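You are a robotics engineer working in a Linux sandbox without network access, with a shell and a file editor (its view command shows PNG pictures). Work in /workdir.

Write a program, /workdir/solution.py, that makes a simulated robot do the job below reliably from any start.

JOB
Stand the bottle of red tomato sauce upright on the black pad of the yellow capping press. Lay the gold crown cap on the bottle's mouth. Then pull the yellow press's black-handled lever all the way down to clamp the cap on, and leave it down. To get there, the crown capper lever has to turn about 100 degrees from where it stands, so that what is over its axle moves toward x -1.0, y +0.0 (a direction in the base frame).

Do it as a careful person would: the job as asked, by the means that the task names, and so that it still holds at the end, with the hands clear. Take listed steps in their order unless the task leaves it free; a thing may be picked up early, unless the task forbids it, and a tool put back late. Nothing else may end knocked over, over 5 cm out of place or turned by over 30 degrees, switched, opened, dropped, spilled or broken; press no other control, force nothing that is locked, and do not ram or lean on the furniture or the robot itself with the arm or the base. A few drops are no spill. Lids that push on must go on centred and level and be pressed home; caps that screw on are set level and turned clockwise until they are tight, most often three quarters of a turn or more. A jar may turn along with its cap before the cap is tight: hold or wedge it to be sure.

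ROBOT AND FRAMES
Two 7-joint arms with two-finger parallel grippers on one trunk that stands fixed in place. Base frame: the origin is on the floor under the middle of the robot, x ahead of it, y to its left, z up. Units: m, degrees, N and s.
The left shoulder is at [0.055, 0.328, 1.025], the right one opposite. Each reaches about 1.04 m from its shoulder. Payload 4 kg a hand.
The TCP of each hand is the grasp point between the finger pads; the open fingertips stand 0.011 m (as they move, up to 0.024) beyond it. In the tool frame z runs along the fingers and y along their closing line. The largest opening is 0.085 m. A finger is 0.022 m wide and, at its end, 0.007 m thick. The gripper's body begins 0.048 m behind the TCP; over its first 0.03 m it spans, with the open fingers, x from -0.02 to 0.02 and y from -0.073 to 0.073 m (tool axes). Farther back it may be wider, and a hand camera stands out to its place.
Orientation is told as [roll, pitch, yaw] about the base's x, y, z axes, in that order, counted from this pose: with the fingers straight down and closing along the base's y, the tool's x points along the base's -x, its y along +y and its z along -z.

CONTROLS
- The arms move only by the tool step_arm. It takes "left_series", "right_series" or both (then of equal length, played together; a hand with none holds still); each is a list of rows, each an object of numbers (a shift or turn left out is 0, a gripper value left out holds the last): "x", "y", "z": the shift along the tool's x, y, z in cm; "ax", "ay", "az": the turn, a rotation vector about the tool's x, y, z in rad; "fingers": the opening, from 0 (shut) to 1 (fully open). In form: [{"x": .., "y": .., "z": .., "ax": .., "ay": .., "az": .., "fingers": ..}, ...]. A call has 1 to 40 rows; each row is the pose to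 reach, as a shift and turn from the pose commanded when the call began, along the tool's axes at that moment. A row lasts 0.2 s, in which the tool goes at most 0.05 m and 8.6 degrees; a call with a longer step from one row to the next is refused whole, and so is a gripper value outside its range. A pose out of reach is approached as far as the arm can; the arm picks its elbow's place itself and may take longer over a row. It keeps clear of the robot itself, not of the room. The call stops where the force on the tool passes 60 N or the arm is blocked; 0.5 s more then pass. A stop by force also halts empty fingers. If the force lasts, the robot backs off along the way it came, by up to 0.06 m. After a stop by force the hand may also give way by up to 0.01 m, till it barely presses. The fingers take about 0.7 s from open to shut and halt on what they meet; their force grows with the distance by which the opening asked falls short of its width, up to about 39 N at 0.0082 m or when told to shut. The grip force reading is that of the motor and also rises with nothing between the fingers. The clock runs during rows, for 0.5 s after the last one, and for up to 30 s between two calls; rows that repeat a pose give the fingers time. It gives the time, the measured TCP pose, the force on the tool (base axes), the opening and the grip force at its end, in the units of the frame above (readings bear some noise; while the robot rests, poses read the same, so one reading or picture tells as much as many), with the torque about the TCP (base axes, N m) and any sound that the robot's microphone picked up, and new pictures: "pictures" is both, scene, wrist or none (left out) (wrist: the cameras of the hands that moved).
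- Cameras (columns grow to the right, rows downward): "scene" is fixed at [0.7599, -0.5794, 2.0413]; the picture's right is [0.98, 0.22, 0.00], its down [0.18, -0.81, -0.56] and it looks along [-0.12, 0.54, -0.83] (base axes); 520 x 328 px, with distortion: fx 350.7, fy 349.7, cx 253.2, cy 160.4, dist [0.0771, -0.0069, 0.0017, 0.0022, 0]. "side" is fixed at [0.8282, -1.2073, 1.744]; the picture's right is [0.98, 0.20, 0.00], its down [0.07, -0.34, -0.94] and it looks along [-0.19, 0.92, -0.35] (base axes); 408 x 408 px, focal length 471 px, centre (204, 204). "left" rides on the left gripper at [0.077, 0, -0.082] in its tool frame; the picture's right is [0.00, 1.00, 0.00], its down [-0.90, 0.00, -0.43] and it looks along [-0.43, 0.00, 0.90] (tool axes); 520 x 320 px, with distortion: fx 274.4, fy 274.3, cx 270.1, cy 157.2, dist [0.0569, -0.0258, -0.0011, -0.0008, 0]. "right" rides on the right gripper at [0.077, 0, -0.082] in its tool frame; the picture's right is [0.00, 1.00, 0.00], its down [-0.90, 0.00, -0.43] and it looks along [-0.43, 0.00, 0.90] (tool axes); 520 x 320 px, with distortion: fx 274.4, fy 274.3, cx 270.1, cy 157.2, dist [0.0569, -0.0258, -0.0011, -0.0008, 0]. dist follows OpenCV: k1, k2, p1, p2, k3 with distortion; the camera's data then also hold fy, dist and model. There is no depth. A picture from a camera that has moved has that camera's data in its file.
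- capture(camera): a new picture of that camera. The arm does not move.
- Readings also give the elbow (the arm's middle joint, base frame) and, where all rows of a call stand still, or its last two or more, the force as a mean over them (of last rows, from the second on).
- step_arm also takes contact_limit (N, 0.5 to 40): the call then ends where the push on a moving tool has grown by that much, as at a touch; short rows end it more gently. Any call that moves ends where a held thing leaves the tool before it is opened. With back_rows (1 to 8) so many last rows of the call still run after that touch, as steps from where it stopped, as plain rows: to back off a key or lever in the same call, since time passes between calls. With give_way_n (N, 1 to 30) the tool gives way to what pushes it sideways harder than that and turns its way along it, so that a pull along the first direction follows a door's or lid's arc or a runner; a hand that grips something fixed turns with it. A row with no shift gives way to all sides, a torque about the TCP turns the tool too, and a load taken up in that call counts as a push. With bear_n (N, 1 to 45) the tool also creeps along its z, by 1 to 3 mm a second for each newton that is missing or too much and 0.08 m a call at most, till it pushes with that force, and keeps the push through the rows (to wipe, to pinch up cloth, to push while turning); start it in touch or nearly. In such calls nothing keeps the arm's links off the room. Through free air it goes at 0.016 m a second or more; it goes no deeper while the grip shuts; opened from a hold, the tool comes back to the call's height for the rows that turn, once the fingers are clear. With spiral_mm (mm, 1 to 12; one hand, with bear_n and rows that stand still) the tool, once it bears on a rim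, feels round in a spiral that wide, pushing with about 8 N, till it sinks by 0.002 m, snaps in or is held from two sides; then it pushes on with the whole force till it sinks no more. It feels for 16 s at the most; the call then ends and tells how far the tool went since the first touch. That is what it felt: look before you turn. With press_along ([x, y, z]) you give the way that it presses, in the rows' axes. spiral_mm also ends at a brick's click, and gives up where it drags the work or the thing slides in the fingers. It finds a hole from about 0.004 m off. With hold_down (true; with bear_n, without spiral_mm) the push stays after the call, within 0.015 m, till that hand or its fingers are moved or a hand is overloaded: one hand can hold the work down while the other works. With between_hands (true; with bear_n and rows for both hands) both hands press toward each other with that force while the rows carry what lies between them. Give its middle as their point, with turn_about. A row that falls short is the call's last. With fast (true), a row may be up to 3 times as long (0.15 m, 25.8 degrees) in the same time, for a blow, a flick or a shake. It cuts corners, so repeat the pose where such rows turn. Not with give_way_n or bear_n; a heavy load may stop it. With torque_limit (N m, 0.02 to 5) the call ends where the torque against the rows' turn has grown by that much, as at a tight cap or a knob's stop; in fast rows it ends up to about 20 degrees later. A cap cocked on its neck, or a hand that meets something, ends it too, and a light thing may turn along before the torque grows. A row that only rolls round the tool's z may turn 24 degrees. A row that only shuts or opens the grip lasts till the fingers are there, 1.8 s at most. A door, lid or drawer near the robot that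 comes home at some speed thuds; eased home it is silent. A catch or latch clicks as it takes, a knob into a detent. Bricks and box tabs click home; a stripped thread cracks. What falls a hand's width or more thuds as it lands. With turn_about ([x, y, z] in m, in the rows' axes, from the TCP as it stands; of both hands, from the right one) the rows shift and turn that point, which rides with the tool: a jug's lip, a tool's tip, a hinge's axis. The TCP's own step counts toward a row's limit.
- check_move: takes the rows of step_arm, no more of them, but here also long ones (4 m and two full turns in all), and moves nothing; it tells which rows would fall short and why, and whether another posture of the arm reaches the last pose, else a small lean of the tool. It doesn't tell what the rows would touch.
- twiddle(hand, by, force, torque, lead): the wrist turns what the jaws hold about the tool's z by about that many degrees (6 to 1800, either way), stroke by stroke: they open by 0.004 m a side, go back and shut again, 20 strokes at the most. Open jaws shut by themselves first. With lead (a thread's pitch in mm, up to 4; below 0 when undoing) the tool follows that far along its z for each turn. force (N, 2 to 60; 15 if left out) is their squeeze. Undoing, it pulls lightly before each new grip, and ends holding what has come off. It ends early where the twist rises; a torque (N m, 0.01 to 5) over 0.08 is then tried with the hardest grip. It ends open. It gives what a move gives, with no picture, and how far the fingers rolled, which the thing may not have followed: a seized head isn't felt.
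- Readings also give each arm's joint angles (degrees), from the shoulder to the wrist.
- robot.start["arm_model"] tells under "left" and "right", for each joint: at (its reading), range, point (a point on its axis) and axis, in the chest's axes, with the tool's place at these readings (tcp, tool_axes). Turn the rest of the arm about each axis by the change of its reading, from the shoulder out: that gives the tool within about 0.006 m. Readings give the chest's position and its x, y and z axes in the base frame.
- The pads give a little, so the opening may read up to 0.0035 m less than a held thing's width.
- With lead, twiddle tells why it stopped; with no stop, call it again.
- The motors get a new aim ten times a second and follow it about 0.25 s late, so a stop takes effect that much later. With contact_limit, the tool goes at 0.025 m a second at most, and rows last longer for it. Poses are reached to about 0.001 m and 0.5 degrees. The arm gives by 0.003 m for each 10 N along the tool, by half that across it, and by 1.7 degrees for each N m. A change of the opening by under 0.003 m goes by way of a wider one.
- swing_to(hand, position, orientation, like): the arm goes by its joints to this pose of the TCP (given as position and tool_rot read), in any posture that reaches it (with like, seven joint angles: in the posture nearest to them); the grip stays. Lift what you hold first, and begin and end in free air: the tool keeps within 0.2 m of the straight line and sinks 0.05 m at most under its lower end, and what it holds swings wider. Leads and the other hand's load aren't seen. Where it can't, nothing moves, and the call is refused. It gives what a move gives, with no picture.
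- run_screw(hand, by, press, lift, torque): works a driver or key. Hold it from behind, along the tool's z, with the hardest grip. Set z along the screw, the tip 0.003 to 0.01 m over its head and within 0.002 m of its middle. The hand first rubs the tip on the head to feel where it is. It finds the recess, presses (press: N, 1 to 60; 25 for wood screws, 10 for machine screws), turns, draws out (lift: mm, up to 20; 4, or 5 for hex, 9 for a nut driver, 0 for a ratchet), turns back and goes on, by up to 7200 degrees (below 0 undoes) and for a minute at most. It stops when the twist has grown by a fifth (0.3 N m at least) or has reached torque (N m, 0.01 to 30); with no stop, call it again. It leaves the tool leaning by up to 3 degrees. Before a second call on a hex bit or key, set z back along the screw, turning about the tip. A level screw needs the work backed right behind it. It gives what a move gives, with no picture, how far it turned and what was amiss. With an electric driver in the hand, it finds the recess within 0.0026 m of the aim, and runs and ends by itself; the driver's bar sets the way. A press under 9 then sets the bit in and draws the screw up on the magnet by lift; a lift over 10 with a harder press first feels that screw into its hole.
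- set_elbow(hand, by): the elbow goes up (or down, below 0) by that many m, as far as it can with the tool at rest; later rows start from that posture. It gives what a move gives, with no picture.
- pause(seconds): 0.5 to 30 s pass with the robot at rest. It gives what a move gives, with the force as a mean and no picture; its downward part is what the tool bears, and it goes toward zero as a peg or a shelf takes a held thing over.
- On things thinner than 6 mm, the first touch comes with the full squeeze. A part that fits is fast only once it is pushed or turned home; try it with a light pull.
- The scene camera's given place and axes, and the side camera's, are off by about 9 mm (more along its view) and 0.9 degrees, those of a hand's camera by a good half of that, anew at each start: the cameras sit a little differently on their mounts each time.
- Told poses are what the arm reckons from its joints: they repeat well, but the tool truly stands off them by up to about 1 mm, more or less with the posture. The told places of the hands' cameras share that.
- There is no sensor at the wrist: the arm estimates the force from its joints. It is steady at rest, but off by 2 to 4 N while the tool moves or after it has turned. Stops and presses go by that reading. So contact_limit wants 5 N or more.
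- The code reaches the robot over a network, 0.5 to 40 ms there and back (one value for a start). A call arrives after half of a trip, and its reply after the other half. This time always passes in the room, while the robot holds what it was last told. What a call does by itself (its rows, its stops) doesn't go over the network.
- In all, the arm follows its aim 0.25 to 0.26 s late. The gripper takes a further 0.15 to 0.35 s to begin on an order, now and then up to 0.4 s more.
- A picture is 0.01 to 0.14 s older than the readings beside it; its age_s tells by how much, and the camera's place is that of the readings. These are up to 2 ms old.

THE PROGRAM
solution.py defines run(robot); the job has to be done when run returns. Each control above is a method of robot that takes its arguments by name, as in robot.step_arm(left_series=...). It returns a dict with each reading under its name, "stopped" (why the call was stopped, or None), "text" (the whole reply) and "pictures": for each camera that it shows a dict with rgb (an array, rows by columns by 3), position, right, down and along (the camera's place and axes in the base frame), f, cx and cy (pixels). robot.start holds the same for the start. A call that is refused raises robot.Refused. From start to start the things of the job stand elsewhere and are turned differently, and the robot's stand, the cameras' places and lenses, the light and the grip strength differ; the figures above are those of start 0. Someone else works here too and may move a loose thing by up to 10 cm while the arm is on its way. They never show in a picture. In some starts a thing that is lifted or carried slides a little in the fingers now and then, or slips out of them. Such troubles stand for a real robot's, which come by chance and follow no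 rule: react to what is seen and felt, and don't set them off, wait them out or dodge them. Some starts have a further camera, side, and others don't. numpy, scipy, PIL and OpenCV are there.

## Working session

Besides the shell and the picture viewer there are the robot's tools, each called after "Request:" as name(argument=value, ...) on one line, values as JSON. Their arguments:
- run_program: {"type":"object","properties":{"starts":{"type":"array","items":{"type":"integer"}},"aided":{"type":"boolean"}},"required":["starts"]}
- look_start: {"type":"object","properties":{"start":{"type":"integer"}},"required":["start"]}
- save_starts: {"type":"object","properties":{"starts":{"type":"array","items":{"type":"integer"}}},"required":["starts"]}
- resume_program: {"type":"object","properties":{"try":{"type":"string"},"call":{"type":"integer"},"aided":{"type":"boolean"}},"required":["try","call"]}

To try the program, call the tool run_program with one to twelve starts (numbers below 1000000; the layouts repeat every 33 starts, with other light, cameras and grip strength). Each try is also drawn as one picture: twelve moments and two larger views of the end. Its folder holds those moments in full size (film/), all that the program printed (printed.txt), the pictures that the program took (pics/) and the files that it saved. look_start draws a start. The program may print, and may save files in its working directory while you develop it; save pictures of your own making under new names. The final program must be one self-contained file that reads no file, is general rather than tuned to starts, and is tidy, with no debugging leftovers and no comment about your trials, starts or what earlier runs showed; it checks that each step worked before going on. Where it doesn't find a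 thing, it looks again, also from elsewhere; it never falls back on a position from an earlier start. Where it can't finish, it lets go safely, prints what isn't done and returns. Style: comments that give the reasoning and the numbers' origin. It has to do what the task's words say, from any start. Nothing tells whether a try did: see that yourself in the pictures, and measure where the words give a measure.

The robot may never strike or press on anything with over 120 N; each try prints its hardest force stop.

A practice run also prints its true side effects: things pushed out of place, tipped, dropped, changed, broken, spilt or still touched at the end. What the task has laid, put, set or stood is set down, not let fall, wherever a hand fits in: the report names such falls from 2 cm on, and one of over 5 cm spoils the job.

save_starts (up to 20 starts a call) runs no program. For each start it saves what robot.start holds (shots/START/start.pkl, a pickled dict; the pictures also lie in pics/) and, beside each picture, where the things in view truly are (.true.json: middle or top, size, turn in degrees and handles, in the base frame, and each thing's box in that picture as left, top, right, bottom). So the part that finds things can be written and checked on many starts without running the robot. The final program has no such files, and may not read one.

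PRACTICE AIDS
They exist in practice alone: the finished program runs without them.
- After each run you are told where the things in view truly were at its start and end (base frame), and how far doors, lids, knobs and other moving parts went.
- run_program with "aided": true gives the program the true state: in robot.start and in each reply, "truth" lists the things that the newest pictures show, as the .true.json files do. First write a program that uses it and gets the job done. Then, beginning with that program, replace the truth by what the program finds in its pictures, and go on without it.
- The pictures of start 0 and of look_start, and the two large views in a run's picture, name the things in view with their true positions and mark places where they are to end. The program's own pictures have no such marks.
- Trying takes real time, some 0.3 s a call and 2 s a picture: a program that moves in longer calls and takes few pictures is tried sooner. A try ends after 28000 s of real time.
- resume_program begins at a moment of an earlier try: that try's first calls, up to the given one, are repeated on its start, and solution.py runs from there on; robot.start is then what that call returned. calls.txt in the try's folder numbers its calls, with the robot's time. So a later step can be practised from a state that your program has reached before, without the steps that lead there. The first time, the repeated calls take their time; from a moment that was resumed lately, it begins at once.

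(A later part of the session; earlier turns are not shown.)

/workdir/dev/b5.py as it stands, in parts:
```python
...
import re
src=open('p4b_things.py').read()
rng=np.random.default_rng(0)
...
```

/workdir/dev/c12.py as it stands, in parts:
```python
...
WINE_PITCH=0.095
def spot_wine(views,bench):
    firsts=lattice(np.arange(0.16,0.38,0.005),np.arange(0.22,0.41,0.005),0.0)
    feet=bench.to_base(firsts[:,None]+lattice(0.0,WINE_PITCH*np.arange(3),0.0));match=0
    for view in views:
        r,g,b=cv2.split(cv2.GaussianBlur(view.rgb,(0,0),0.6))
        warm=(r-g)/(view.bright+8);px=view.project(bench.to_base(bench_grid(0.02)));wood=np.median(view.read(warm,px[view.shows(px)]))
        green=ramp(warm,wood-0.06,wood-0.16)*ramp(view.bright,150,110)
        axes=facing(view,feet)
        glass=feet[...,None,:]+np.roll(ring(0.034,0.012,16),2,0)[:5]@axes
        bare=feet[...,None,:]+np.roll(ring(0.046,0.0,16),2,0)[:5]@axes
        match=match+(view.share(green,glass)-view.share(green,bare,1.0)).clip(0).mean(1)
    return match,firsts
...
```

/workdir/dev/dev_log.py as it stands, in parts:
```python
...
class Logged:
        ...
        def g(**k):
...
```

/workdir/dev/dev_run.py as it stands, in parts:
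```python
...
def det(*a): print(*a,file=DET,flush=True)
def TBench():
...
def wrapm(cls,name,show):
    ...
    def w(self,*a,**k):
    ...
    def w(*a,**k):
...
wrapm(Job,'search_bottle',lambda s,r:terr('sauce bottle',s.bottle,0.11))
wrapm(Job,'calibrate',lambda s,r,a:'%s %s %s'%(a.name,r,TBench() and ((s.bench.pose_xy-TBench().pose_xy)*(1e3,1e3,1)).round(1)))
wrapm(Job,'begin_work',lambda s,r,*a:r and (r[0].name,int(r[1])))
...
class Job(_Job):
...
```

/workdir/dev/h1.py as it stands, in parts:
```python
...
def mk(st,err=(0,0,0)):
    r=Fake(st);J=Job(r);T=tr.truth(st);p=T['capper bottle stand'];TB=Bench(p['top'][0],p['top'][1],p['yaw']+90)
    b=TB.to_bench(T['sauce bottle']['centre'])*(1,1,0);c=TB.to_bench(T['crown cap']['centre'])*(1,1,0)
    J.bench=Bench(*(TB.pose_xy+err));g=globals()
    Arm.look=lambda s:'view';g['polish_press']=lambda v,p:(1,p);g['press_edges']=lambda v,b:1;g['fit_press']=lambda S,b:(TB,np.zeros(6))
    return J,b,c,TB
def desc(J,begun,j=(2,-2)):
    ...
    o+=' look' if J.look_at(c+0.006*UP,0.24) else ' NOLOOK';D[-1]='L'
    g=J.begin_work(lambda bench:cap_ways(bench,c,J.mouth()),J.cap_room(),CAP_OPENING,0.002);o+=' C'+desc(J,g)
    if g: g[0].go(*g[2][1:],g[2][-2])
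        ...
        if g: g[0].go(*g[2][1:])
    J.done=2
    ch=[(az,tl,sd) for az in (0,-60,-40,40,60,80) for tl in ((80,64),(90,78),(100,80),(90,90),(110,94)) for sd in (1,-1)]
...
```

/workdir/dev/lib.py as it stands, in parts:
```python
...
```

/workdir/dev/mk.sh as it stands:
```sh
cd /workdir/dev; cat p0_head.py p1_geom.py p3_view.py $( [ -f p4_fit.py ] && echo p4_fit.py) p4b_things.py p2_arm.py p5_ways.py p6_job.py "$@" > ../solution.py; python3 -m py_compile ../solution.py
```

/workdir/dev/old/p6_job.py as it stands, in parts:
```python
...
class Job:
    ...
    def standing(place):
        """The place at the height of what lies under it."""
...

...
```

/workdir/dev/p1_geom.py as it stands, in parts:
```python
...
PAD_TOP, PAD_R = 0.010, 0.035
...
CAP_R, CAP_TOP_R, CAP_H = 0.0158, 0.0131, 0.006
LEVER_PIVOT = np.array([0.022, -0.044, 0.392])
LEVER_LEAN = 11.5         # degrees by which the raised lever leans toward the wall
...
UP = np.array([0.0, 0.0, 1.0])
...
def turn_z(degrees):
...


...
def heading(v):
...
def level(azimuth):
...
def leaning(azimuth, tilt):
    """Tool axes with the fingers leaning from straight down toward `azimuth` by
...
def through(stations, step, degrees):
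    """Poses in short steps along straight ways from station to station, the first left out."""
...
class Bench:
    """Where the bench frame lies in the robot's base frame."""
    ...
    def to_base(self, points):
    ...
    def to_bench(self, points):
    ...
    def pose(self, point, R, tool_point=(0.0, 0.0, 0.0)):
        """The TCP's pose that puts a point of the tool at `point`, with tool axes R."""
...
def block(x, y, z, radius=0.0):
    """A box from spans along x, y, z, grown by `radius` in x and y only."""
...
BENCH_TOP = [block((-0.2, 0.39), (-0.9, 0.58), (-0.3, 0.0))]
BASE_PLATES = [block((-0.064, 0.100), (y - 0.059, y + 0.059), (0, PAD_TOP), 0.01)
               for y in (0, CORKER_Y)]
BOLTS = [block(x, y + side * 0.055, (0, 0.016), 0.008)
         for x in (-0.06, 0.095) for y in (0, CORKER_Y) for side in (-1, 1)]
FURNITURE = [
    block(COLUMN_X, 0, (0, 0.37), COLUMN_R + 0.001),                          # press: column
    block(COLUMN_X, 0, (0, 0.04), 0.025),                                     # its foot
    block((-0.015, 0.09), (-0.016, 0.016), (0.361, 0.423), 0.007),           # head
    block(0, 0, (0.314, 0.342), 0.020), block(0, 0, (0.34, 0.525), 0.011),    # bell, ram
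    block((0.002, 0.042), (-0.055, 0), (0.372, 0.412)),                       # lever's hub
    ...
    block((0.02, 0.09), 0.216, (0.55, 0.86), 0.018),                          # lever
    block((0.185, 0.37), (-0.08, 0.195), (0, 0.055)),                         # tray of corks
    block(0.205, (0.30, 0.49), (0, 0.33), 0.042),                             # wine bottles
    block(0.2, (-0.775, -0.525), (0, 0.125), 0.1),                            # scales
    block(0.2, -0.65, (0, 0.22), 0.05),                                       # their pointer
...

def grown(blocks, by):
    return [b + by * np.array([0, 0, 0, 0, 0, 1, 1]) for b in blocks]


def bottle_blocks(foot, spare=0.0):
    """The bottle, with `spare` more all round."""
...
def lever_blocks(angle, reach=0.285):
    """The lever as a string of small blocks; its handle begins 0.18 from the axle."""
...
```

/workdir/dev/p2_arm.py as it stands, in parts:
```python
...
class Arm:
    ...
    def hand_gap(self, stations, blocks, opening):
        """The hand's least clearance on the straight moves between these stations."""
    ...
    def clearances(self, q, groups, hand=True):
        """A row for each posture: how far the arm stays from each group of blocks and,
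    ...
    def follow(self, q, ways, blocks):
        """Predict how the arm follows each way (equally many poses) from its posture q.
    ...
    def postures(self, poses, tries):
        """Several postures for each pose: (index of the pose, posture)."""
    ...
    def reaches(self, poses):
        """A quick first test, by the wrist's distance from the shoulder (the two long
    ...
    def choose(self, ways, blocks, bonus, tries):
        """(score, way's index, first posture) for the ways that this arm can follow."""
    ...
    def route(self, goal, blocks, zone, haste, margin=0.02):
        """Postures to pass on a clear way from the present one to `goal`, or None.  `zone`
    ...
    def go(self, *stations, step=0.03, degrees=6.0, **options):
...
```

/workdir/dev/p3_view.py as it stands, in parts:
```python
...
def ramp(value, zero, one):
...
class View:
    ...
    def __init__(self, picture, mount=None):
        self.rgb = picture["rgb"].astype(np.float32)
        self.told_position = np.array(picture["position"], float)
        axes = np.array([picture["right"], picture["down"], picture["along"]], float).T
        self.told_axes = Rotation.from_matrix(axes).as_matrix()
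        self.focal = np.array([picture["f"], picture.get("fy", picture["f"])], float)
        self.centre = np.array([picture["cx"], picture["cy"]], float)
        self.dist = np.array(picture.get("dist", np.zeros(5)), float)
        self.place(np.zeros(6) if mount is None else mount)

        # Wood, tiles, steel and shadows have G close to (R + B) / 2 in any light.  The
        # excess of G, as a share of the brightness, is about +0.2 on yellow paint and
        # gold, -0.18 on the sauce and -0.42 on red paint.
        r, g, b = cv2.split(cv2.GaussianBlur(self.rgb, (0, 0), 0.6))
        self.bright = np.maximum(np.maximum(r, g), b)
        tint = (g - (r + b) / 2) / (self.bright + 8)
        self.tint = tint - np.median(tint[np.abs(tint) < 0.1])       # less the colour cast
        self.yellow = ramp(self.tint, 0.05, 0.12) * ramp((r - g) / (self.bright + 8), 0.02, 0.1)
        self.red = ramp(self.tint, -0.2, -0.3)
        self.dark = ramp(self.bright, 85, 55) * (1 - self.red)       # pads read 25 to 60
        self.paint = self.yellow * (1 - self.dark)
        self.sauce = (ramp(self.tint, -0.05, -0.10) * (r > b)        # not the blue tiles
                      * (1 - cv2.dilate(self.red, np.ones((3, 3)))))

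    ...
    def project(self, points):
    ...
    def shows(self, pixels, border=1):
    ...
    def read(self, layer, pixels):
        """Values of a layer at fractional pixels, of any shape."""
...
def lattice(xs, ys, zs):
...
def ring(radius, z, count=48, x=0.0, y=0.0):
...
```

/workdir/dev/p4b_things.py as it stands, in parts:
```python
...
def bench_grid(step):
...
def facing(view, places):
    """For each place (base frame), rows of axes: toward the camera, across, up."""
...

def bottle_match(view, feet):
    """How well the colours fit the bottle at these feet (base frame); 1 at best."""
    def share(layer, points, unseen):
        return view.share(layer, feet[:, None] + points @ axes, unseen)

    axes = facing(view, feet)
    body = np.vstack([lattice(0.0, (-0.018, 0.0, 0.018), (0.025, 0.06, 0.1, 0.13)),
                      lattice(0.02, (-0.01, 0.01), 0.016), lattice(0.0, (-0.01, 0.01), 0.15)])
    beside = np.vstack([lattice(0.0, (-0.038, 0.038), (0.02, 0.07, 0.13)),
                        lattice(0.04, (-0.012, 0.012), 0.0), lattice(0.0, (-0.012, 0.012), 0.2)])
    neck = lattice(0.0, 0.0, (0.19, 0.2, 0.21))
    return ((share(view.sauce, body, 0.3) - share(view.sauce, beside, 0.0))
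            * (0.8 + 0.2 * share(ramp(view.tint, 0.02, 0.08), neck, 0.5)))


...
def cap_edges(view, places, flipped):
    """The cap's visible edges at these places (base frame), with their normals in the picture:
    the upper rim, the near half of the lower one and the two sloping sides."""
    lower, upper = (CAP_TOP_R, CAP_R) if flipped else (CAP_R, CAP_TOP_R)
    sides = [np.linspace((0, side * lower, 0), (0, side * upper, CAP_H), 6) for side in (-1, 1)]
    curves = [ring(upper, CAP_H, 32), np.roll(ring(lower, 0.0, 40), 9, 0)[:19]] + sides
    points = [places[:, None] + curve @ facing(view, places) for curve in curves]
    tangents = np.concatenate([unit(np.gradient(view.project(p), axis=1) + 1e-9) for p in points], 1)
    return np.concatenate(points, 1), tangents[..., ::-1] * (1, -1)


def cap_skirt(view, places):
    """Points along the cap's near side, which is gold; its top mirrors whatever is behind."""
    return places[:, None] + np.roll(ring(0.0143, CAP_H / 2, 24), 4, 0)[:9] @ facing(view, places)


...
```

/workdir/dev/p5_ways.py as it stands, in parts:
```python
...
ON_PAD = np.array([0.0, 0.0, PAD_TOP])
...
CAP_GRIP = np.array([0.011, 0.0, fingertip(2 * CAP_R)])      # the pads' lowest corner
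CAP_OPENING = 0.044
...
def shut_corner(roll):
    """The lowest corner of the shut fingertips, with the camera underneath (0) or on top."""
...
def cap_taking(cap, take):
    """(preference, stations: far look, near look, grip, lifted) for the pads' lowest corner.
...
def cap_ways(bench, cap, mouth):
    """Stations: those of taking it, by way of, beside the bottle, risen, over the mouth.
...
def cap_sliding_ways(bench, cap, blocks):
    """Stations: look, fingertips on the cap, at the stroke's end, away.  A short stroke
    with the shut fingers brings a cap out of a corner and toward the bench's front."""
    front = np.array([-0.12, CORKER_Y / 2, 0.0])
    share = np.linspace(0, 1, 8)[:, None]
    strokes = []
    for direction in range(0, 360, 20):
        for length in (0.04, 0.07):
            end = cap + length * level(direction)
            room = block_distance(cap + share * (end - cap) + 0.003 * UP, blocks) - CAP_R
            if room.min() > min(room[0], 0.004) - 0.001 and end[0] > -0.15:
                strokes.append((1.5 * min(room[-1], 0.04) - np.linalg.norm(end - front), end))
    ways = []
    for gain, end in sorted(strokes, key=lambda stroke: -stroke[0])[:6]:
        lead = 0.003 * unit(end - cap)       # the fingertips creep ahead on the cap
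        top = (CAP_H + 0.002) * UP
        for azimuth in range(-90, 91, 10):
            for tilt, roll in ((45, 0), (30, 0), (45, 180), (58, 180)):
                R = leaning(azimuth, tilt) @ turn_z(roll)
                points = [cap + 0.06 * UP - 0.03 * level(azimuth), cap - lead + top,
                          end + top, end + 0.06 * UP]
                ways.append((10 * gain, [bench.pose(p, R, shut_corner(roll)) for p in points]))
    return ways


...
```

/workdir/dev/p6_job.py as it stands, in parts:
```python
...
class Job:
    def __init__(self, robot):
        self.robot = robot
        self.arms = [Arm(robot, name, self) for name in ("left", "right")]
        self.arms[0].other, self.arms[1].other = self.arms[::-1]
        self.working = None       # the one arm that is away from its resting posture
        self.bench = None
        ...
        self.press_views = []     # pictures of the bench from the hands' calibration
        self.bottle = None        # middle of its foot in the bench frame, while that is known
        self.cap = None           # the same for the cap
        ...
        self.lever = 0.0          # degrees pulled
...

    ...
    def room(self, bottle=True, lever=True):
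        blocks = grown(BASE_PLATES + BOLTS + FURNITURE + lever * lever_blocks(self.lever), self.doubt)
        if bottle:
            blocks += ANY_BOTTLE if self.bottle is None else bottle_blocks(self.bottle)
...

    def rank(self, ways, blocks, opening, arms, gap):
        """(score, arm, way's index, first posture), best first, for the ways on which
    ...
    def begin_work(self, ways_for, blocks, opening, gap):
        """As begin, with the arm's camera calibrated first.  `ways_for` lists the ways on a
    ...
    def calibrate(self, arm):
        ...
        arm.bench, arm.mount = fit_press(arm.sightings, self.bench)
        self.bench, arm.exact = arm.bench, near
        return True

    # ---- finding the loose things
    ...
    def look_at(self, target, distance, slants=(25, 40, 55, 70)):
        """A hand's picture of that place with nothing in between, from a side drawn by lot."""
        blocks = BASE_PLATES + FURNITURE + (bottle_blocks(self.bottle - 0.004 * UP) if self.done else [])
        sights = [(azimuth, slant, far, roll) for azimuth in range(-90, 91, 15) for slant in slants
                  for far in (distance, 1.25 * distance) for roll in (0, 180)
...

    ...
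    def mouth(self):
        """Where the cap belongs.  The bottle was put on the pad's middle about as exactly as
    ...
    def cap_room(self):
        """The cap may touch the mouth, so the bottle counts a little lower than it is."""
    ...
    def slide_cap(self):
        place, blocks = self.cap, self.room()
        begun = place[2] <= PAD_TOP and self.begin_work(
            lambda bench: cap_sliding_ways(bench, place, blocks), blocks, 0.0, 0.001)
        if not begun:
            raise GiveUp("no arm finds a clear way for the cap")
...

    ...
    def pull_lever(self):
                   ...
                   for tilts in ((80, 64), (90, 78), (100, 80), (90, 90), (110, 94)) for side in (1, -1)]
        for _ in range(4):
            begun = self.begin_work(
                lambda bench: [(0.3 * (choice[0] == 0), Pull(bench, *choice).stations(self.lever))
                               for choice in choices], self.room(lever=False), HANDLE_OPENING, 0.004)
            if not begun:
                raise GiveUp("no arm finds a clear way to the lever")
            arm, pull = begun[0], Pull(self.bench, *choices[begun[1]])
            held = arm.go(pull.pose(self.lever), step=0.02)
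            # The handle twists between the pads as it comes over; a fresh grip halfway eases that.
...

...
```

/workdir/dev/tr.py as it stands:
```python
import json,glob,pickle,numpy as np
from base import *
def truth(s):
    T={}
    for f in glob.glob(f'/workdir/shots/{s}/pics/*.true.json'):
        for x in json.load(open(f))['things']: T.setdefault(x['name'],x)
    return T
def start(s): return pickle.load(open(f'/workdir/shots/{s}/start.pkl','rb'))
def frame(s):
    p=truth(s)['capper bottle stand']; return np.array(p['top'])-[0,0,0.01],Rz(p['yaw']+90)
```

```bash
cd /workdir/dev; cp -r p*.py old/ 2>/dev/null; mkdir -p old/v5; cp p*.py old/v5/; python3 - <<'E'
s=open('p1_geom.py').read()
s=s.replace("""    block((0.185, 0.37), (-0.08, 0.195), (0, 0.055)),                         # tray of corks
    block(0.205, (0.30, 0.49), (0, 0.33), 0.042),                             # wine bottles
""","""    block((0.187, 0.37), (-0.08, 0.193), (0, 0.046)),                         # tray of corks
""")
s=s.replace("""def grown(blocks, by):""","""def wine_blocks(firsts):
    \"\"\"The row of three wine bottles, whose first one stands at any of these places.\"\"\"
    (x, y, _), (far, left, _) = np.min(firsts, 0), np.max(firsts, 0)
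    return [block((x, far), (y, left + 2 * WINE_PITCH), (0, 0.33), WINE_R + 0.002)]


def grown(blocks, by):""")
open('p1_geom.py','w').write(s)
s=open('p0_head.py').read();print(s)
s=open('p1_geom.py').read()
s=s.replace("""LEVER_PIVOT = np.array""","""WINE_R, WINE_PITCH = 0.037, 0.095              # a row of three wine bottles behind the corker
WINE_CORNER = np.array([(0.165, 0.245, 0.0), (0.38, 0.39, 0.0)])     # bounds for the first of them
LEVER_PIVOT = np.array""",1)
open('p1_geom.py','w').write(s)

s=open('p3_view.py').read()
s=s.replace("""        self.yellow = ramp(self.tint, 0.05, 0.12) * ramp((r - g) / (self.bright + 8), 0.02, 0.1)
""","""        self.warmth = (r - g) / (self.bright + 8)
        self.yellow = ramp(self.tint, 0.05, 0.12) * ramp(self.warmth, 0.02, 0.1)
""")
open('p3_view.py','w').write(s)

s=open('p4b_things.py').read()
s=s.replace("""def bottle_match(view, feet):""","""def spot_wine(views, bench):
    \"\"\"The places that the first wine bottle may have: its foot and the two beside it are
    dark and far less warm in colour than the wood before them.\"\"\"
    xs, ys, _ = (np.arange(low, high, 0.005) for low, high in WINE_CORNER.T)
    firsts, match = lattice(xs, ys, 0.0), 0.0
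    feet = bench.to_base(firsts[:, None] + lattice(0.0, WINE_PITCH * np.arange(3), 0.0))
    for view in views:
        pixels = view.project(bench.to_base(bench_grid(0.02)))
        wood = np.median(view.read(view.warmth, pixels[view.shows(pixels)]))
        green = ramp(view.warmth, wood - 0.06, wood - 0.16) * ramp(view.bright, 150, 110)
        glass, before = (feet[..., None, :] + near_side(radius, z, 16, 5) @ facing(view, feet)
                         for radius, z in ((WINE_R - 0.003, 0.012), (WINE_R + 0.009, 0.0)))
        match = match + np.maximum(view.share(green, glass) - view.share(green, before, 1.0), 0).mean(1)
    return firsts[match > 0.85 * match.max()] if match.max() > 1.0 else WINE_CORNER


def bottle_match(view, feet):""",1)
s=s.replace("""def spot_wine(views""","""def near_side(radius, z, count, kept):
    \"\"\"Of a ring of `count` points in such axes, those that lie toward the camera.\"\"\"
    return np.roll(ring(radius, z, count), kept // 2, 0)[:kept]


def spot_wine(views""",1)
s=s.replace("np.roll(ring(lower, 0.0, 40), 9, 0)[:19]","near_side(lower, 0.0, 40, 19)")
s=s.replace("np.roll(ring(0.0143, CAP_H / 2, 24), 4, 0)[:9]","near_side(0.0143, CAP_H / 2, 24, 9)")
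open('p4b_things.py','w').write(s)

s=open('p6_job.py').read()
s=s.replace("""        self.bottle = None        # middle""","""        self.wine = wine_blocks(WINE_CORNER)
        self.bottle = None        # middle""",1)
s=s.replace("""        blocks = grown(BASE_PLATES + BOLTS + FURNITURE + lever * lever_blocks(self.lever), self.doubt)
""","""        blocks = BASE_PLATES + BOLTS + FURNITURE + self.wine + lever * lever_blocks(self.lever)
        blocks = grown(blocks, self.doubt)
""")
s=s.replace("""        self.bench, arm.exact = arm.bench, near
""","""        self.bench, arm.exact = arm.bench, near
        self.wine = wine_blocks(spot_wine(self.press_views, self.bench))
""")
s=s.replace("""        blocks = BASE_PLATES + FURNITURE + (bottle_blocks(self.bottle - 0.004 * UP) if self.done else [])
""","""        blocks = BASE_PLATES + FURNITURE + self.wine
        blocks += bottle_blocks(self.bottle - 0.004 * UP) if self.done else []
""")
open('p6_job.py','w').write(s)
s=open('h1.py').read()
s=s.replace("    return J,b,c,TB","""    W={22:(0.32,0.315),3:(0.28,0.315),25:(0.3,0.315),31:(0.18,0.315)}.get(st)
    g['spot_wine']=lambda v,b:WINE_CORNER if W is None else np.array([(W[0]-.01,W[1]-.012,0),(W[0]+.01,W[1]+.008,0)])
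    return J,b,c,TB""")
open('h1.py','w').write(s)
E
python3 h1.py 22 3 25 31; python3 - <<'E'
exec(open('/workdir/dev/lib.py').read())
import tr
for s in range(33):
    T=tr.truth(s);p=T['capper bottle stand'];B=Bench(p['top'][0],p['top'][1],p['yaw']+90)
    print(s,(B.to_bench(T['crown cap']['centre'])[:2]*1e3).round(),(B.to_bench(T['sauce bottle']['centre'])[:2]*1e3).round(),end=' | ' if s%3<2 else '\n')
E
```

```text
"""Cap a bottle of tomato sauce with the yellow bench press."""
import warnings

import cv2
import numpy as np
from scipy import ndimage
from scipy.optimize import least_squares
from scipy.spatial.transform import Rotation


22 look B l  -30    0 look C ---- NONE ---- S ---- NONE ---- P l    0    0 D l    0    0 park l56 l44 l44 l44 L l25 l25 l25 l25 L calls 63 6s
 3 look B r    0    0 look C l   20  -30 P r    0    0 D r    0    0 park r56 r44 r44 r44 L r25 r25 r25 r25 L l25 l25 l25 l25 calls 98 8s
25 look B r  -15   15 look C ---- NONE ---- S l   10   10 P r   60   60 D l   20   20 park r54 r44 r44 r52 L r25 r25 r25 r25 L l25 l31 l25 l25 calls 90 6s
31 look B r    0   15 look C ---- NONE ---- S r   40   40 P r   40   40 D l    0    0 park r58 r52 r44 r44 L r25 r25 r25 r25 L l44 l44 l44 l44 calls 89 6s
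0 [-93. 322.] [ -13. -192.] | 1 [-163.  274.] [-119. -156.] | 2 [-141.  123.] [ 100. -354.]
3 [151. 187.] [ 162. -164.] | 4 [-122.   60.] [ -52. -105.] | 5 [107. 111.] [ -25. -367.]
6 [-130.  -62.] [-121. -264.] | 7 [-82. 102.] [   6. -366.] | 8 [-149.  -16.] [  69. -343.]
9 [-80. 172.] [ 148. -230.] | 10 [-94.  72.] [ 162. -397.] | 11 [-140.   61.] [  96. -384.]
12 [-59. 101.] [ 132. -113.] | 13 [-112.  279.] [-129. -120.] | 14 [-148.  316.] [  59. -206.]
15 [-95.  17.] [  11. -124.] | 16 [-125.  -57.] [  82. -181.] | 17 [-133.   72.] [  23. -409.]
18 [-35. 173.] [ -86. -182.] | 19 [-98. -42.] [  42. -334.] | 20 [-27. 140.] [ -25. -247.]
21 [-124.  251.] [  43. -111.] | 22 [198. 232.] [-104. -353.] | 23 [-68. 354.] [ 271. -250.]
24 [-105.  289.] [-153. -306.] | 25 [-2. 98.] [ 175. -359.] | 26 [-142.  234.] [ 180. -134.]
27 [-80. 150.] [  31. -344.] | 28 [-31. 147.] [  74. -255.] | 29 [ 73. 106.] [-115. -307.]
30 [ 21. 116.] [ 243. -181.] | 31 [-35.  91.] [-144. -227.] | 32 [-125.   64.] [ 223. -258.]
```

```bash
cd /workdir/dev; cat > h2.py <<'E'
exec(open('h1.py').read().split("if __name__")[0])
J,b,c,TB=mk(22);print(TB.pose_xy,c);J.bench=TB;J.doubt=0;J.wine=wine_blocks(spot_wine(0,0));J.bottle=ON_PAD;J.done=1
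blocks=J.cap_room()
for take in range(-130,131,10):
    s,t=cap_taking(c,take);st=[TB.pose(p,T,CAP_GRIP) for p,T in t]
    o='%4d see %.1f gaps '%(take,s)+' '.join('%6.1f'%(1e3*J.arms[0].hand_gap([x],blocks,CAP_OPENING)) for x in st)
    for a in J.arms:
        ch=a.choose([st[:1]+through(st,0.05,10)],BENCH_TOP+blocks,[0],30) if a.reaches(st) else None
        o+='  %s %s'%(a.name[0],'far' if ch is None else len(ch))
    print(o)
E
python3 h2.py
```

```text
[0.736 0.16  0.   ] [0.198 0.232 0.   ]
-130 see -0.0 gaps  -66.5  -63.9  -63.9  -63.9  l far  r far
-120 see -0.0 gaps  -64.2  -55.8  -55.8  -55.8  l far  r far
-110 see -0.0 gaps  -45.8  -32.1  -32.1  -32.1  l far  r far
-100 see -0.0 gaps  -15.2   -5.9   -5.9   -5.9  l far  r far
 -90 see -0.0 gaps    2.0    2.4    2.4    2.4  l far  r far
 -80 see -0.0 gaps   20.8   13.9   13.9   13.9  l far  r far
 -70 see -0.0 gaps   27.4   18.2   18.2   18.2  l far  r far
 -60 see -0.0 gaps    8.4   10.1   10.1   10.1  l far  r far
 -50 see -0.0 gaps  -11.5    7.9    7.9    7.9  l far  r far
 -40 see -0.0 gaps  -25.9    0.7    0.7    0.7  l far  r far
 -30 see -0.0 gaps  -17.0  -19.3  -19.3  -19.3  l 0  r far
 -20 see -0.8 gaps  -38.4  -38.1  -38.1  -38.1  l 0  r far
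 -10 see -0.8 gaps  -46.1  -44.2  -44.2  -44.2  l 0  r far
   0 see -0.0 gaps  -26.5  -27.8  -27.8  -27.8  l 0  r far
  10 see -0.0 gaps  -23.2   -8.0   -8.1   -8.0  l 0  r far
  20 see -0.0 gaps  -19.5    8.6  -12.4    3.1  l 12  r far
  30 see -0.0 gaps   -0.4    8.3  -13.4    3.0  l 1  r far
  40 see -0.0 gaps   19.7   10.1  -13.3    3.0  l 0  r far
  50 see -0.0 gaps   20.8   12.0  -12.1    3.1  l far  r far
  60 see -0.0 gaps   21.6   12.4  -12.1    3.6  l far  r far
  70 see -0.0 gaps   18.9   13.2  -12.1    4.7  l far  r far
  80 see -0.8 gaps   30.7    9.0  -12.1    1.3  l far  r far
  90 see -0.8 gaps   56.2    6.0  -28.7   -3.0  l far  r far
 100 see -0.8 gaps   56.3    6.0  -28.7   -3.0  l far  r far
 110 see -0.8 gaps   56.2    6.0  -28.7   -3.0  l far  r far
 120 see -0.8 gaps   38.2    6.0  -28.7   -3.0  l far  r far
 130 see -0.8 gaps   12.2    6.0  -28.7   -3.0  l far  r far
```

```bash
cd /workdir/dev; cat > h2.py <<'E'
exec(open('h1.py').read().split("if __name__")[0])
J,b,c,TB=mk(22);print(TB.pose_xy,c);J.bench=TB;J.doubt=0;J.wine=wine_blocks(spot_wine(0,0));J.bottle=ON_PAD;J.done=1
blocks=J.room()
end=c+0.07*level(200);top=(CAP_H+0.002)*UP
a=J.arms[0]
for tilt,roll in ((38,0),(45,0),(38,180),(45,180),(58,180),(45,90),(55,90),(45,270),(55,270)):
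  for az in (-50,-40,10,15,20,25,30,35,40):
    R=leaning(az,tilt)@turn_z(roll)
    pts=[c+0.06*UP-0.03*level(az),c+top,end+top,end+0.06*UP];st=[TB.pose(p,R,shut_corner(roll)) for p in pts]
    g=[1e3*a.hand_gap([x],blocks,0) for x in st]
    if min(g[1:3])<-6: continue
    o='%d %d %4d gaps '%(tilt,roll,az)+' '.join('%6.1f'%x for x in g)
    ch=a.choose([st[:1]+through(st,0.05,10)],BENCH_TOP+blocks,[0],30) if a.reaches(st) else None
    o+='  %s %s'%(a.name[0],'far' if ch is None else len(ch))
    print(o)
E
python3 h2.py
```

```text
[0.736 0.16  0.   ] [0.198 0.232 0.   ]
38 0   25 gaps   -6.4    2.8   -4.9   -4.9  l 5
38 0   30 gaps   -1.3    1.5    1.6    1.6  l 2
38 0   35 gaps    5.5    0.8    8.0    8.0  l 1
38 0   40 gaps   13.2    0.6   14.3   14.3  l far
45 0   20 gaps  -16.0    4.4   -3.1   -3.1  l 25
45 0   25 gaps  -10.1    1.8    3.6    3.6  l 3
45 0   30 gaps   -2.2   -0.4    9.4    9.4  l 6
45 0   35 gaps    6.6   -2.1   13.8   15.0  l 0
45 0   40 gaps   15.9   -3.3   14.0   20.6  l 0
38 180   25 gaps   -6.4    2.8   -4.9   -4.9  l 21
38 180   30 gaps   -1.3    1.5    1.6    1.6  l 23
38 180   35 gaps    5.5    0.8    8.0    8.0  l 19
38 180   40 gaps   13.2    0.6   14.3   14.3  l far
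45 180   20 gaps  -16.0    4.4   -3.1   -3.1  l 22
45 180   25 gaps  -10.1    1.8    3.6    3.6  l 20
45 180   30 gaps   -2.2   -0.4    9.4    9.4  l 18
45 180   35 gaps    6.6   -2.1   13.8   15.0  l 0
45 180   40 gaps   15.9   -3.3   14.0   20.6  l 0
58 180   25 gaps   -8.2   -4.5    9.7   12.8  l 19
58 180   30 gaps    2.4   -0.3    9.7   19.1  l 21
58 180   35 gaps   13.1   -1.9    9.8   25.3  l 0
58 180   40 gaps   23.4   -5.7   10.0   30.6  l 0
45 270   15 gaps   -4.6   -3.7    3.7   16.2  l 6
45 270   20 gaps    4.4    4.5    5.6   22.8  l 16
45 270   25 gaps   13.9    6.0    7.9   29.3  l 13
45 270   30 gaps   14.4    4.3    9.9   28.6  l 23
45 270   35 gaps   12.4    1.7   11.3   27.2  l 0
45 270   40 gaps   11.0   -1.7   12.2   18.0  l 0
55 270   20 gaps    7.5   -2.7    1.6   29.5  l 26
55 270   25 gaps   16.1    3.1    3.3   20.4  l 24
55 270   30 gaps   13.7    3.3    5.0   15.0  l 0
55 270   35 gaps   11.7    0.8    7.1   14.5  l 0
55 270   40 gaps   10.2   -1.3    9.3   11.5  l 0
```

```bash
cd /workdir/dev; python3 - <<'E'
s=open('p1_geom.py').read()
s=s.replace("block((0.187, 0.37), (-0.08, 0.193), (0, 0.046)), ","block((0.189, 0.37), (-0.08, 0.191), (0, 0.046)), ")
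open('p1_geom.py','w').write(s)
s=open('p5_ways.py').read()
s=s.replace("""        for azimuth in range(-90, 91, 10):
            for tilt, roll in ((45, 0), (30, 0), (45, 180), (58, 180)):""","""        for azimuth in range(-90, 91, 6):
            for tilt, roll in ((45, 0), (33, 0), (42, 180), (58, 180)):""")
s=s.replace("""                points = [cap + 0.06 * UP - 0.03 * level(azimuth), cap - lead + top,
                          end + top, end + 0.06 * UP]""","""                points = [cap + 0.06 * UP, cap - lead + top, end + top, end + 0.06 * UP]""")
open('p5_ways.py','w').write(s)
s=open('p6_job.py').read()
s=s.replace("""        place, blocks = self.cap, self.room()
        begun = place[2] <= PAD_TOP and self.begin_work(
            lambda bench: cap_sliding_ways(bench, place, blocks), blocks, 0.0, 0.001)
""","""        def ways(bench):       # the fingers open for the look
            return [way for way in cap_sliding_ways(bench, place, blocks)
                    if self.arms[0].hand_gap(way[1][:1], blocks, CAP_OPENING) > 0.002]

        place, blocks = self.cap, self.room()
        begun = place[2] <= PAD_TOP and self.begin_work(ways, blocks, 0.0, 0.001)
""")
open('p6_job.py','w').write(s)
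s=open('h1.py').read()
old=s[s.index("    g=J.begin_work(lambda bench:cap_ways"):s.index("    J.done=2")]
new='''    for _ in range(4):
      g=J.begin_work(lambda bench:cap_ways(bench,c,J.mouth()),J.cap_room(),CAP_OPENING,0.002);o+=' C'+desc(J,g)
      if g: g[0].go(*g[2][1:],g[2][-2]);break
      bl=J.room()
      g=J.begin_work(lambda bench:[w for w in cap_sliding_ways(bench,c,bl) if J.arms[0].hand_gap(w[1][:1],bl,CAP_OPENING)>0.002],bl,0.0,0.001);o+=' S'+desc(J,g)
      if not g: break
      g[0].go(*g[2][1:]);e=g[2][2];c=standing(TB.to_bench(e[0]+e[1]@np.array([0,0,0.0243])));o+=str((c[:2]*1e3).round())+' gap %.1f'%(1e3*g[0].hand_gap(g[2],bl,0))
'''
s=s.replace(old,new)
open('h1.py','w').write(s)
E
python3 h1.py 22 25 31 3
```

```text
22 look B l  -30    0 look C ---- NONE ---- S ---- NONE ---- P l    0    0 D l    0    0 park l56 l44 l44 l44 L l25 l25 l25 l25 L calls 63 6s
25 look B r  -30   15 look C ---- NONE ---- S l   12   12[-60. 124.] gap 11.3 C l   10   15 P r   60   60 D l   20   20 park r56 r44 r44 r52 L r25 r25 r25 r25 L l25 l31 l25 l25 calls 97 7s
31 look B r   15   15 look C ---- NONE ---- S r   36   36[-96. 118.] gap 10.2 C r   50   45 P r   80   80 D l    0    0 park r54 r44 r44 r52 L r25 r25 r25 r25 L l44 l44 l44 l44 calls 89 8s
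 3 look B r    0    0 look C l   20  -30 P r    0    0 D r    0    0 park r58 r44 r44 r44 L r25 r25 r25 r25 L l25 l25 l25 l25 calls 102 7s
```

```bash
cd /workdir/dev; cat > h2.py <<'E'
exec(open('h1.py').read().split("if __name__")[0])
J,b,c,TB=mk(22);print(TB.pose_xy,c);J.bench=TB;J.doubt=0;J.wine=wine_blocks(spot_wine(0,0));J.bottle=ON_PAD;J.done=1
blocks=J.room();a=J.arms[0]
W=cap_sliding_ways(TB,c,blocks);print(len(W))
for l,st in W:
    if a.reaches(st):
        g=[1e3*a.hand_gap([x],blocks,0) for x in st]
        if min(g)>-5: print('%.2f'%l,TB.to_bench(st[2][0]+st[2][1]@[0,0,0.024])*1e3,'az %.0f tilt %.0f'%(heading(st[0][1][:,2]),np.degrees(np.arccos(-st[0][1][2,2]))),np.round(g,1),'%.1f'%(1e3*a.hand_gap(st[:1],blocks,CAP_OPENING)),len(a.choose([st[:1]+through(st,0.05,10)],BENCH_TOP+blocks,[0],30)))
print(sorted({round(l,3) for l,_ in W}))
E
python3 h2.py
```

```text
[0.736 0.16  0.   ] [0.198 0.232 0.   ]
744
-2.39 [152.176 188.663  15.583] az 12 tilt 42 [-3.7 -4.7 -1.3 -1.3] -3.7 0
-2.39 [151.573 189.343  15.99 ] az 18 tilt 45 [8.  6.6 8.2 8.2] 8.0 0
-2.39 [151.96  189.469  15.583] az 18 tilt 42 [7.6 6.4 6.4 6.4] 7.6 0
-2.39 [151.289 190.082  15.99 ] az 24 tilt 45 [ 7.4  3.1 16.9 16.9] 7.4 2
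-2.39 [151.661 190.248  15.583] az 24 tilt 42 [11.1  3.4 14.5 14.5] 11.1 17
-2.39 [150.929 190.788  15.99 ] az 30 tilt 45 [ 7.8  0.1 24.4 25.5] 7.8 0
-2.39 [151.282 190.992  15.583] az 30 tilt 42 [10.7  0.9 22.8 22.8] 10.7 0
-2.39 [149.205 189.792  17.488] az 30 tilt 58 [-0.3  0.3 18.7 37.2] -0.3 0
-2.39 [150.498 191.452  15.99 ] az 36 tilt 45 [10.8 -2.3 20.3 20.3] 10.8 0
-2.39 [150.828 191.692  15.583] az 36 tilt 42 [12.6 -0.8 26.8 31.1] 12.6 0
-2.39 [148.887 190.282  17.488] az 36 tilt 58 [ 7.  -2.9 20.5 36.7] 7.0 0
-2.39 [150.    192.068  15.99 ] az 42 tilt 45 [15.8 -3.6 17.3 17.3] 15.8 0
-2.48 [162.51  235.277  17.488] az 36 tilt 58 [ 7.  -3.6 -0.1 -0.1] 7.0 0
-2.48 [163.623 237.063  15.99 ] az 42 tilt 45 [15.8 -3.7 -3.4 -3.4] 15.8 0
-2.54 [139.133 211.136  15.99 ] az 24 tilt 45 [7.4 2.5 2.3 2.3] 7.4 2
-2.54 [139.506 211.302  15.583] az 24 tilt 42 [11.1  2.8 -1.4 -1.4] 11.1 19
-2.54 [138.774 211.842  15.99 ] az 30 tilt 45 [ 7.8 -0.4  9.4  9.4] 7.8 5
-2.54 [139.127 212.046  15.583] az 30 tilt 42 [10.7  0.5  6.6  6.6] 10.7 26
-2.54 [137.049 210.846  17.488] az 30 tilt 58 [-0.3  1.1  9.7 19.1] -0.3 21
-2.54 [138.343 212.506  15.99 ] az 36 tilt 45 [10.8 -2.6 13.8 16.1] 10.8 0
-2.54 [138.672 212.746  15.583] az 36 tilt 42 [12.6 -1.1 13.7 13.7] 12.6 0
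-2.54 [136.732 211.335  17.488] az 36 tilt 58 [ 7.  -3.4  9.8 26.5] 7.0 0
-2.54 [137.844 213.121  15.99 ] az 42 tilt 45 [15.8 -3.7 14.  22.8] 15.8 0
-2.58 [165.24  221.107  17.488] az 30 tilt 58 [-0.3  1.1  2.6  2.6] -0.3 25
-2.58 [166.533 222.766  15.99 ] az 36 tilt 45 [10.8 -2.6  1.6  1.6] 10.8 0
-2.58 [166.863 223.006  15.583] az 36 tilt 42 [12.6 -1.1 -0.4 -0.4] 12.6 24
-2.58 [164.922 221.596  17.488] az 36 tilt 58 [ 7.  -3.4 12.4 12.4] 7.0 0
-2.58 [166.035 223.382  15.99 ] az 42 tilt 45 [15.8 -3.7 10.3 10.3] 15.8 0
[np.float64(-2.584), np.float64(-2.545), np.float64(-2.544), np.float64(-2.514), np.float64(-2.478), np.float64(-2.394)]
```

```bash
cd /workdir/dev; cat > h2.py <<'E'
exec(open('h1.py').read().split("if __name__")[0])
J,b,c,TB=mk(22);print(TB.pose_xy,c);J.bench=TB;J.doubt=0;J.wine=wine_blocks(spot_wine(0,0));J.bottle=ON_PAD;J.done=1
blocks=J.room();a=J.arms[0]
W=[w for w in cap_sliding_ways(TB,c,blocks) if a.hand_gap(w[1][:1],blocks,CAP_OPENING)>0.002]
R=J.rank(W,blocks,0.0,J.arms,0.001);print(len(R))
for op in(0.085,0.044,0):
 a.opening=op
 for sc,arm,i,q in R[:6]:
    t=time.time();print('%.2f'%sc,i,np.degrees(q).round(),a.clearances(q[None],[BENCH_TOP+blocks]),a.route(q,BENCH_TOP+blocks,bottle_blocks(ON_PAD),0.12) is not None,'%.1f'%(time.time()-t))
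E
python3 h2.py
```

```text
[0.736 0.16  0.   ] [0.198 0.232 0.   ]
0
```

```bash
cd /workdir/dev; cat > h2.py <<'E'
exec(open('h1.py').read().split("if __name__")[0])
J,b,c,TB=mk(22);print(TB.pose_xy,c);J.bench=TB;J.doubt=0;J.wine=wine_blocks(spot_wine(0,0));J.bottle=ON_PAD;J.done=1
blocks=J.room();a=J.arms[0]
W=[w for w in cap_sliding_ways(TB,c,blocks) if a.hand_gap(w[1][:1],blocks,CAP_OPENING)>0.002]
for l,st in W:
    if a.reaches(st) and a.hand_gap(st,blocks,0)>-0.003:
        print('%.2f az %.0f'%(l,heading(st[0][1][:,2])),'%.1f'%(1e3*a.hand_gap(st,blocks,0)),end=' ')
        for stp in(0.06,0.05,0.02):
            tr_=st[:1]+through(st,stp,12);i,q=a.postures([st[0]],30)
            if len(q):
                qq,m=a.follow(q,[tr_]*len(q),BENCH_TOP+blocks);print(len(q),'%.2f'%m.max(),end=' | ')
        if len(q): k=m.argmax();print(np.degrees(q[k]).round(),a.clearances(q[k][None],[BENCH_TOP+blocks],hand=False)*1e3)
        else: print()
E
python3 h2.py
```

```text
[0.736 0.16  0.   ] [0.198 0.232 0.   ]
-2.39 az 24 -2.9 6 0.24 | 2 0.24 | 2 0.24 | [-162.  -68. -117.   44.  128.  -44.   -6.] [[ 23.303 234.294]]
-2.39 az 24 -2.1 21 0.17 | 18 0.17 | 23 0.17 | [-12.  70. -61.  37.  87.  61. -53.] [[ 20.54  238.481]]
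-2.39 az 30 0.1 1 -0.02 | 1 -0.02 | 4 -0.02 | [ -8.  68. -51.  39. -94. -60. -63.] [[ 36.029 240.756]]
-2.39 az 30 0.9 23 -0.05 | 21 -0.05 | 25 -0.01 | [-165.  -83.  -61.   32. -101.   70.  -16.] [[ 32.923 219.764]]
-2.39 az 36 -2.3 4 -0.20 | 5 -0.06 | 2 -0.21 | [   2.   66.  -18.   32. -124.  -56.  -61.] [[ 19.33 243.97]]
-2.39 az 36 -0.8 21 -0.32 | 23 -0.32 | 26 -0.17 | [-169.  -71. -130.   24.  -23.   58.  -36.] [[ 28.291 237.847]]
-2.39 az 36 -2.9 22 -0.32 | 23 -0.32 | 21 -0.32 | [-151.  -85.  -80.   51.  -75.   45.  -21.] [[ -0.744 217.123]]
-2.54 az 36 -2.6 7 -0.01 | 5 -0.01 | 3 -0.01 | [-167.  -68. -140.   31.  -10.   50.  140.] [[ 19.576 241.13 ]]
-2.54 az 36 -1.1 23 -0.01 | 24 -0.01 | 27 -0.01 | [-166.  -81.  -67.   23.  -88.   70.  -28.] [[ 28.288 223.404]]
-2.58 az 36 -2.6 4 -0.09 | 8 -0.05 | 4 -0.09 | [-168.  -67. -147.   32.   -1.   49.  137.] [[ 19.574 242.875]]
-2.58 az 36 -1.1 21 0.02 | 24 0.02 | 28 0.02 | [-169.  -85.  -35.   24. -119.   77.  -30.] [[ 28.289 216.379]]
```

```bash
cd /workdir/dev; sed -i 's/for direction in range(0, 360, 20):/for direction in range(0, 360, 10):/; s/key=lambda stroke: -stroke\[0\])\[:6\]/key=lambda stroke: -stroke[0])[:12]/' p5_ways.py; python3 h1.py 22 25 31
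```

```text
22 look B l  -30    0 look C ---- NONE ---- S l   24   24[160. 182.] gap 3.7 C l   10  -30 P l    0    0 D l    0    0 park l56 l44 l44 l44 L l25 l25 l25 l25 L calls 70 10s
25 look B r  -30   15 look C ---- NONE ---- S l   12   12[-60. 124.] gap 11.3 C l   10   15 P r   60   60 D l   20   20 park r56 r44 r44 r52 L r25 r25 r25 r25 L l25 l31 l25 l25 calls 97 8s
31 look B r   15   15 look C ---- NONE ---- S r   36   36[-96. 118.] gap 10.2 C r   50   45 P r   80   80 D l    0    0 park r54 r44 r44 r52 L r25 r25 r25 r25 L l44 l44 l44 l44 calls 87 9s
```

```bash
cd /workdir/dev; python3 - <<'E'
s=open('dev_run.py').read()
s=s.replace("wrapm(Job,'calibrate',lambda s,r,a:'%s %s %s'%(a.name,r,TBench() and ((s.bench.pose_xy-TBench().pose_xy)*(1e3,1e3,1)).round(1)))",
"""_cal=Job.calibrate
def cal(s,a):
    n=len(a.sightings),LOG.n;r=_cal(s,a)
    if n[1]!=LOG.n: det('#%d t=%.0f calibrate %s %s %s n=%d wine %s'%(LOG.n,LOG.t,a.name,r,TBench() and ((s.bench.pose_xy-TBench().pose_xy)*(1e3,1e3,1)).round(1),len(a.sightings),(s.wine[0][[0,1,3,4]]*1e3).round()))
    return r
Job.calibrate=cal""")
open('dev_run.py','w').write(s)
E
sh mk.sh dev_log.py dev_run.py; cat ../rs.py
```

```text
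import sys,re,glob,os
# one-line summaries of runs
for pat in sys.argv[1:]:
  for d in sorted(glob.glob('/workdir/runs/%s*'%pat),key=lambda d:(d.split('_')[0],int(d.split('start')[-1]))):
    if not os.path.exists(d+'/detail.txt'): continue
    L=open(d+'/detail.txt').read().split('\n');o=[];prev=''
    for i,l in enumerate(L):
        l=re.sub(r'\s+',' ',l).replace('[ ','[')
        if ' calibrate ' in l: o.append('cal'+l.split('calibrate ')[1][0]+re.search(r'\[.*\]|None',l).group(0))
        if ' look_at' in l: o.append('L')
        if ' approach None' in l: o.append('APP!')
        if 'measure_bottle' in l or 'measure_cap' in l: prev=l
        if 'measure_bottle None' in l: o.append('b?')
        if 'measure_cap None' in l: o.append('c?')
        if 'carry_bottle (' in l or 'put_cap_on (' in l:
            m=re.search(r'true (\[.*?\])',prev);e=re.search(r'err (\[.*?\])',prev)
            o.append(('B' if 'bottle' in l.split('(')[0] else 'C')+(m.group(1).replace('.','') if m else '?')+'e'+(e.group(1) if e else ''))
        if 'carry_cap False' in l: o.append('DROP')
        if 'slide_cap (' in l: o.append('SLIDE')
        if 'turn_cap_over (' in l: o.append('TURN')
        if 'pressed to' in l: o.append('P'+l.split()[2])
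        if 'STOP' in l and 'as much as' not in l: o.append('STOP!')
        if 'SOUND' in l: o.append('snd')
    print(os.path.basename(d).replace('start',''),' '.join(o),'|',open(d+'/printed.txt').read().strip()[-160:].replace('\n',' / '))
```

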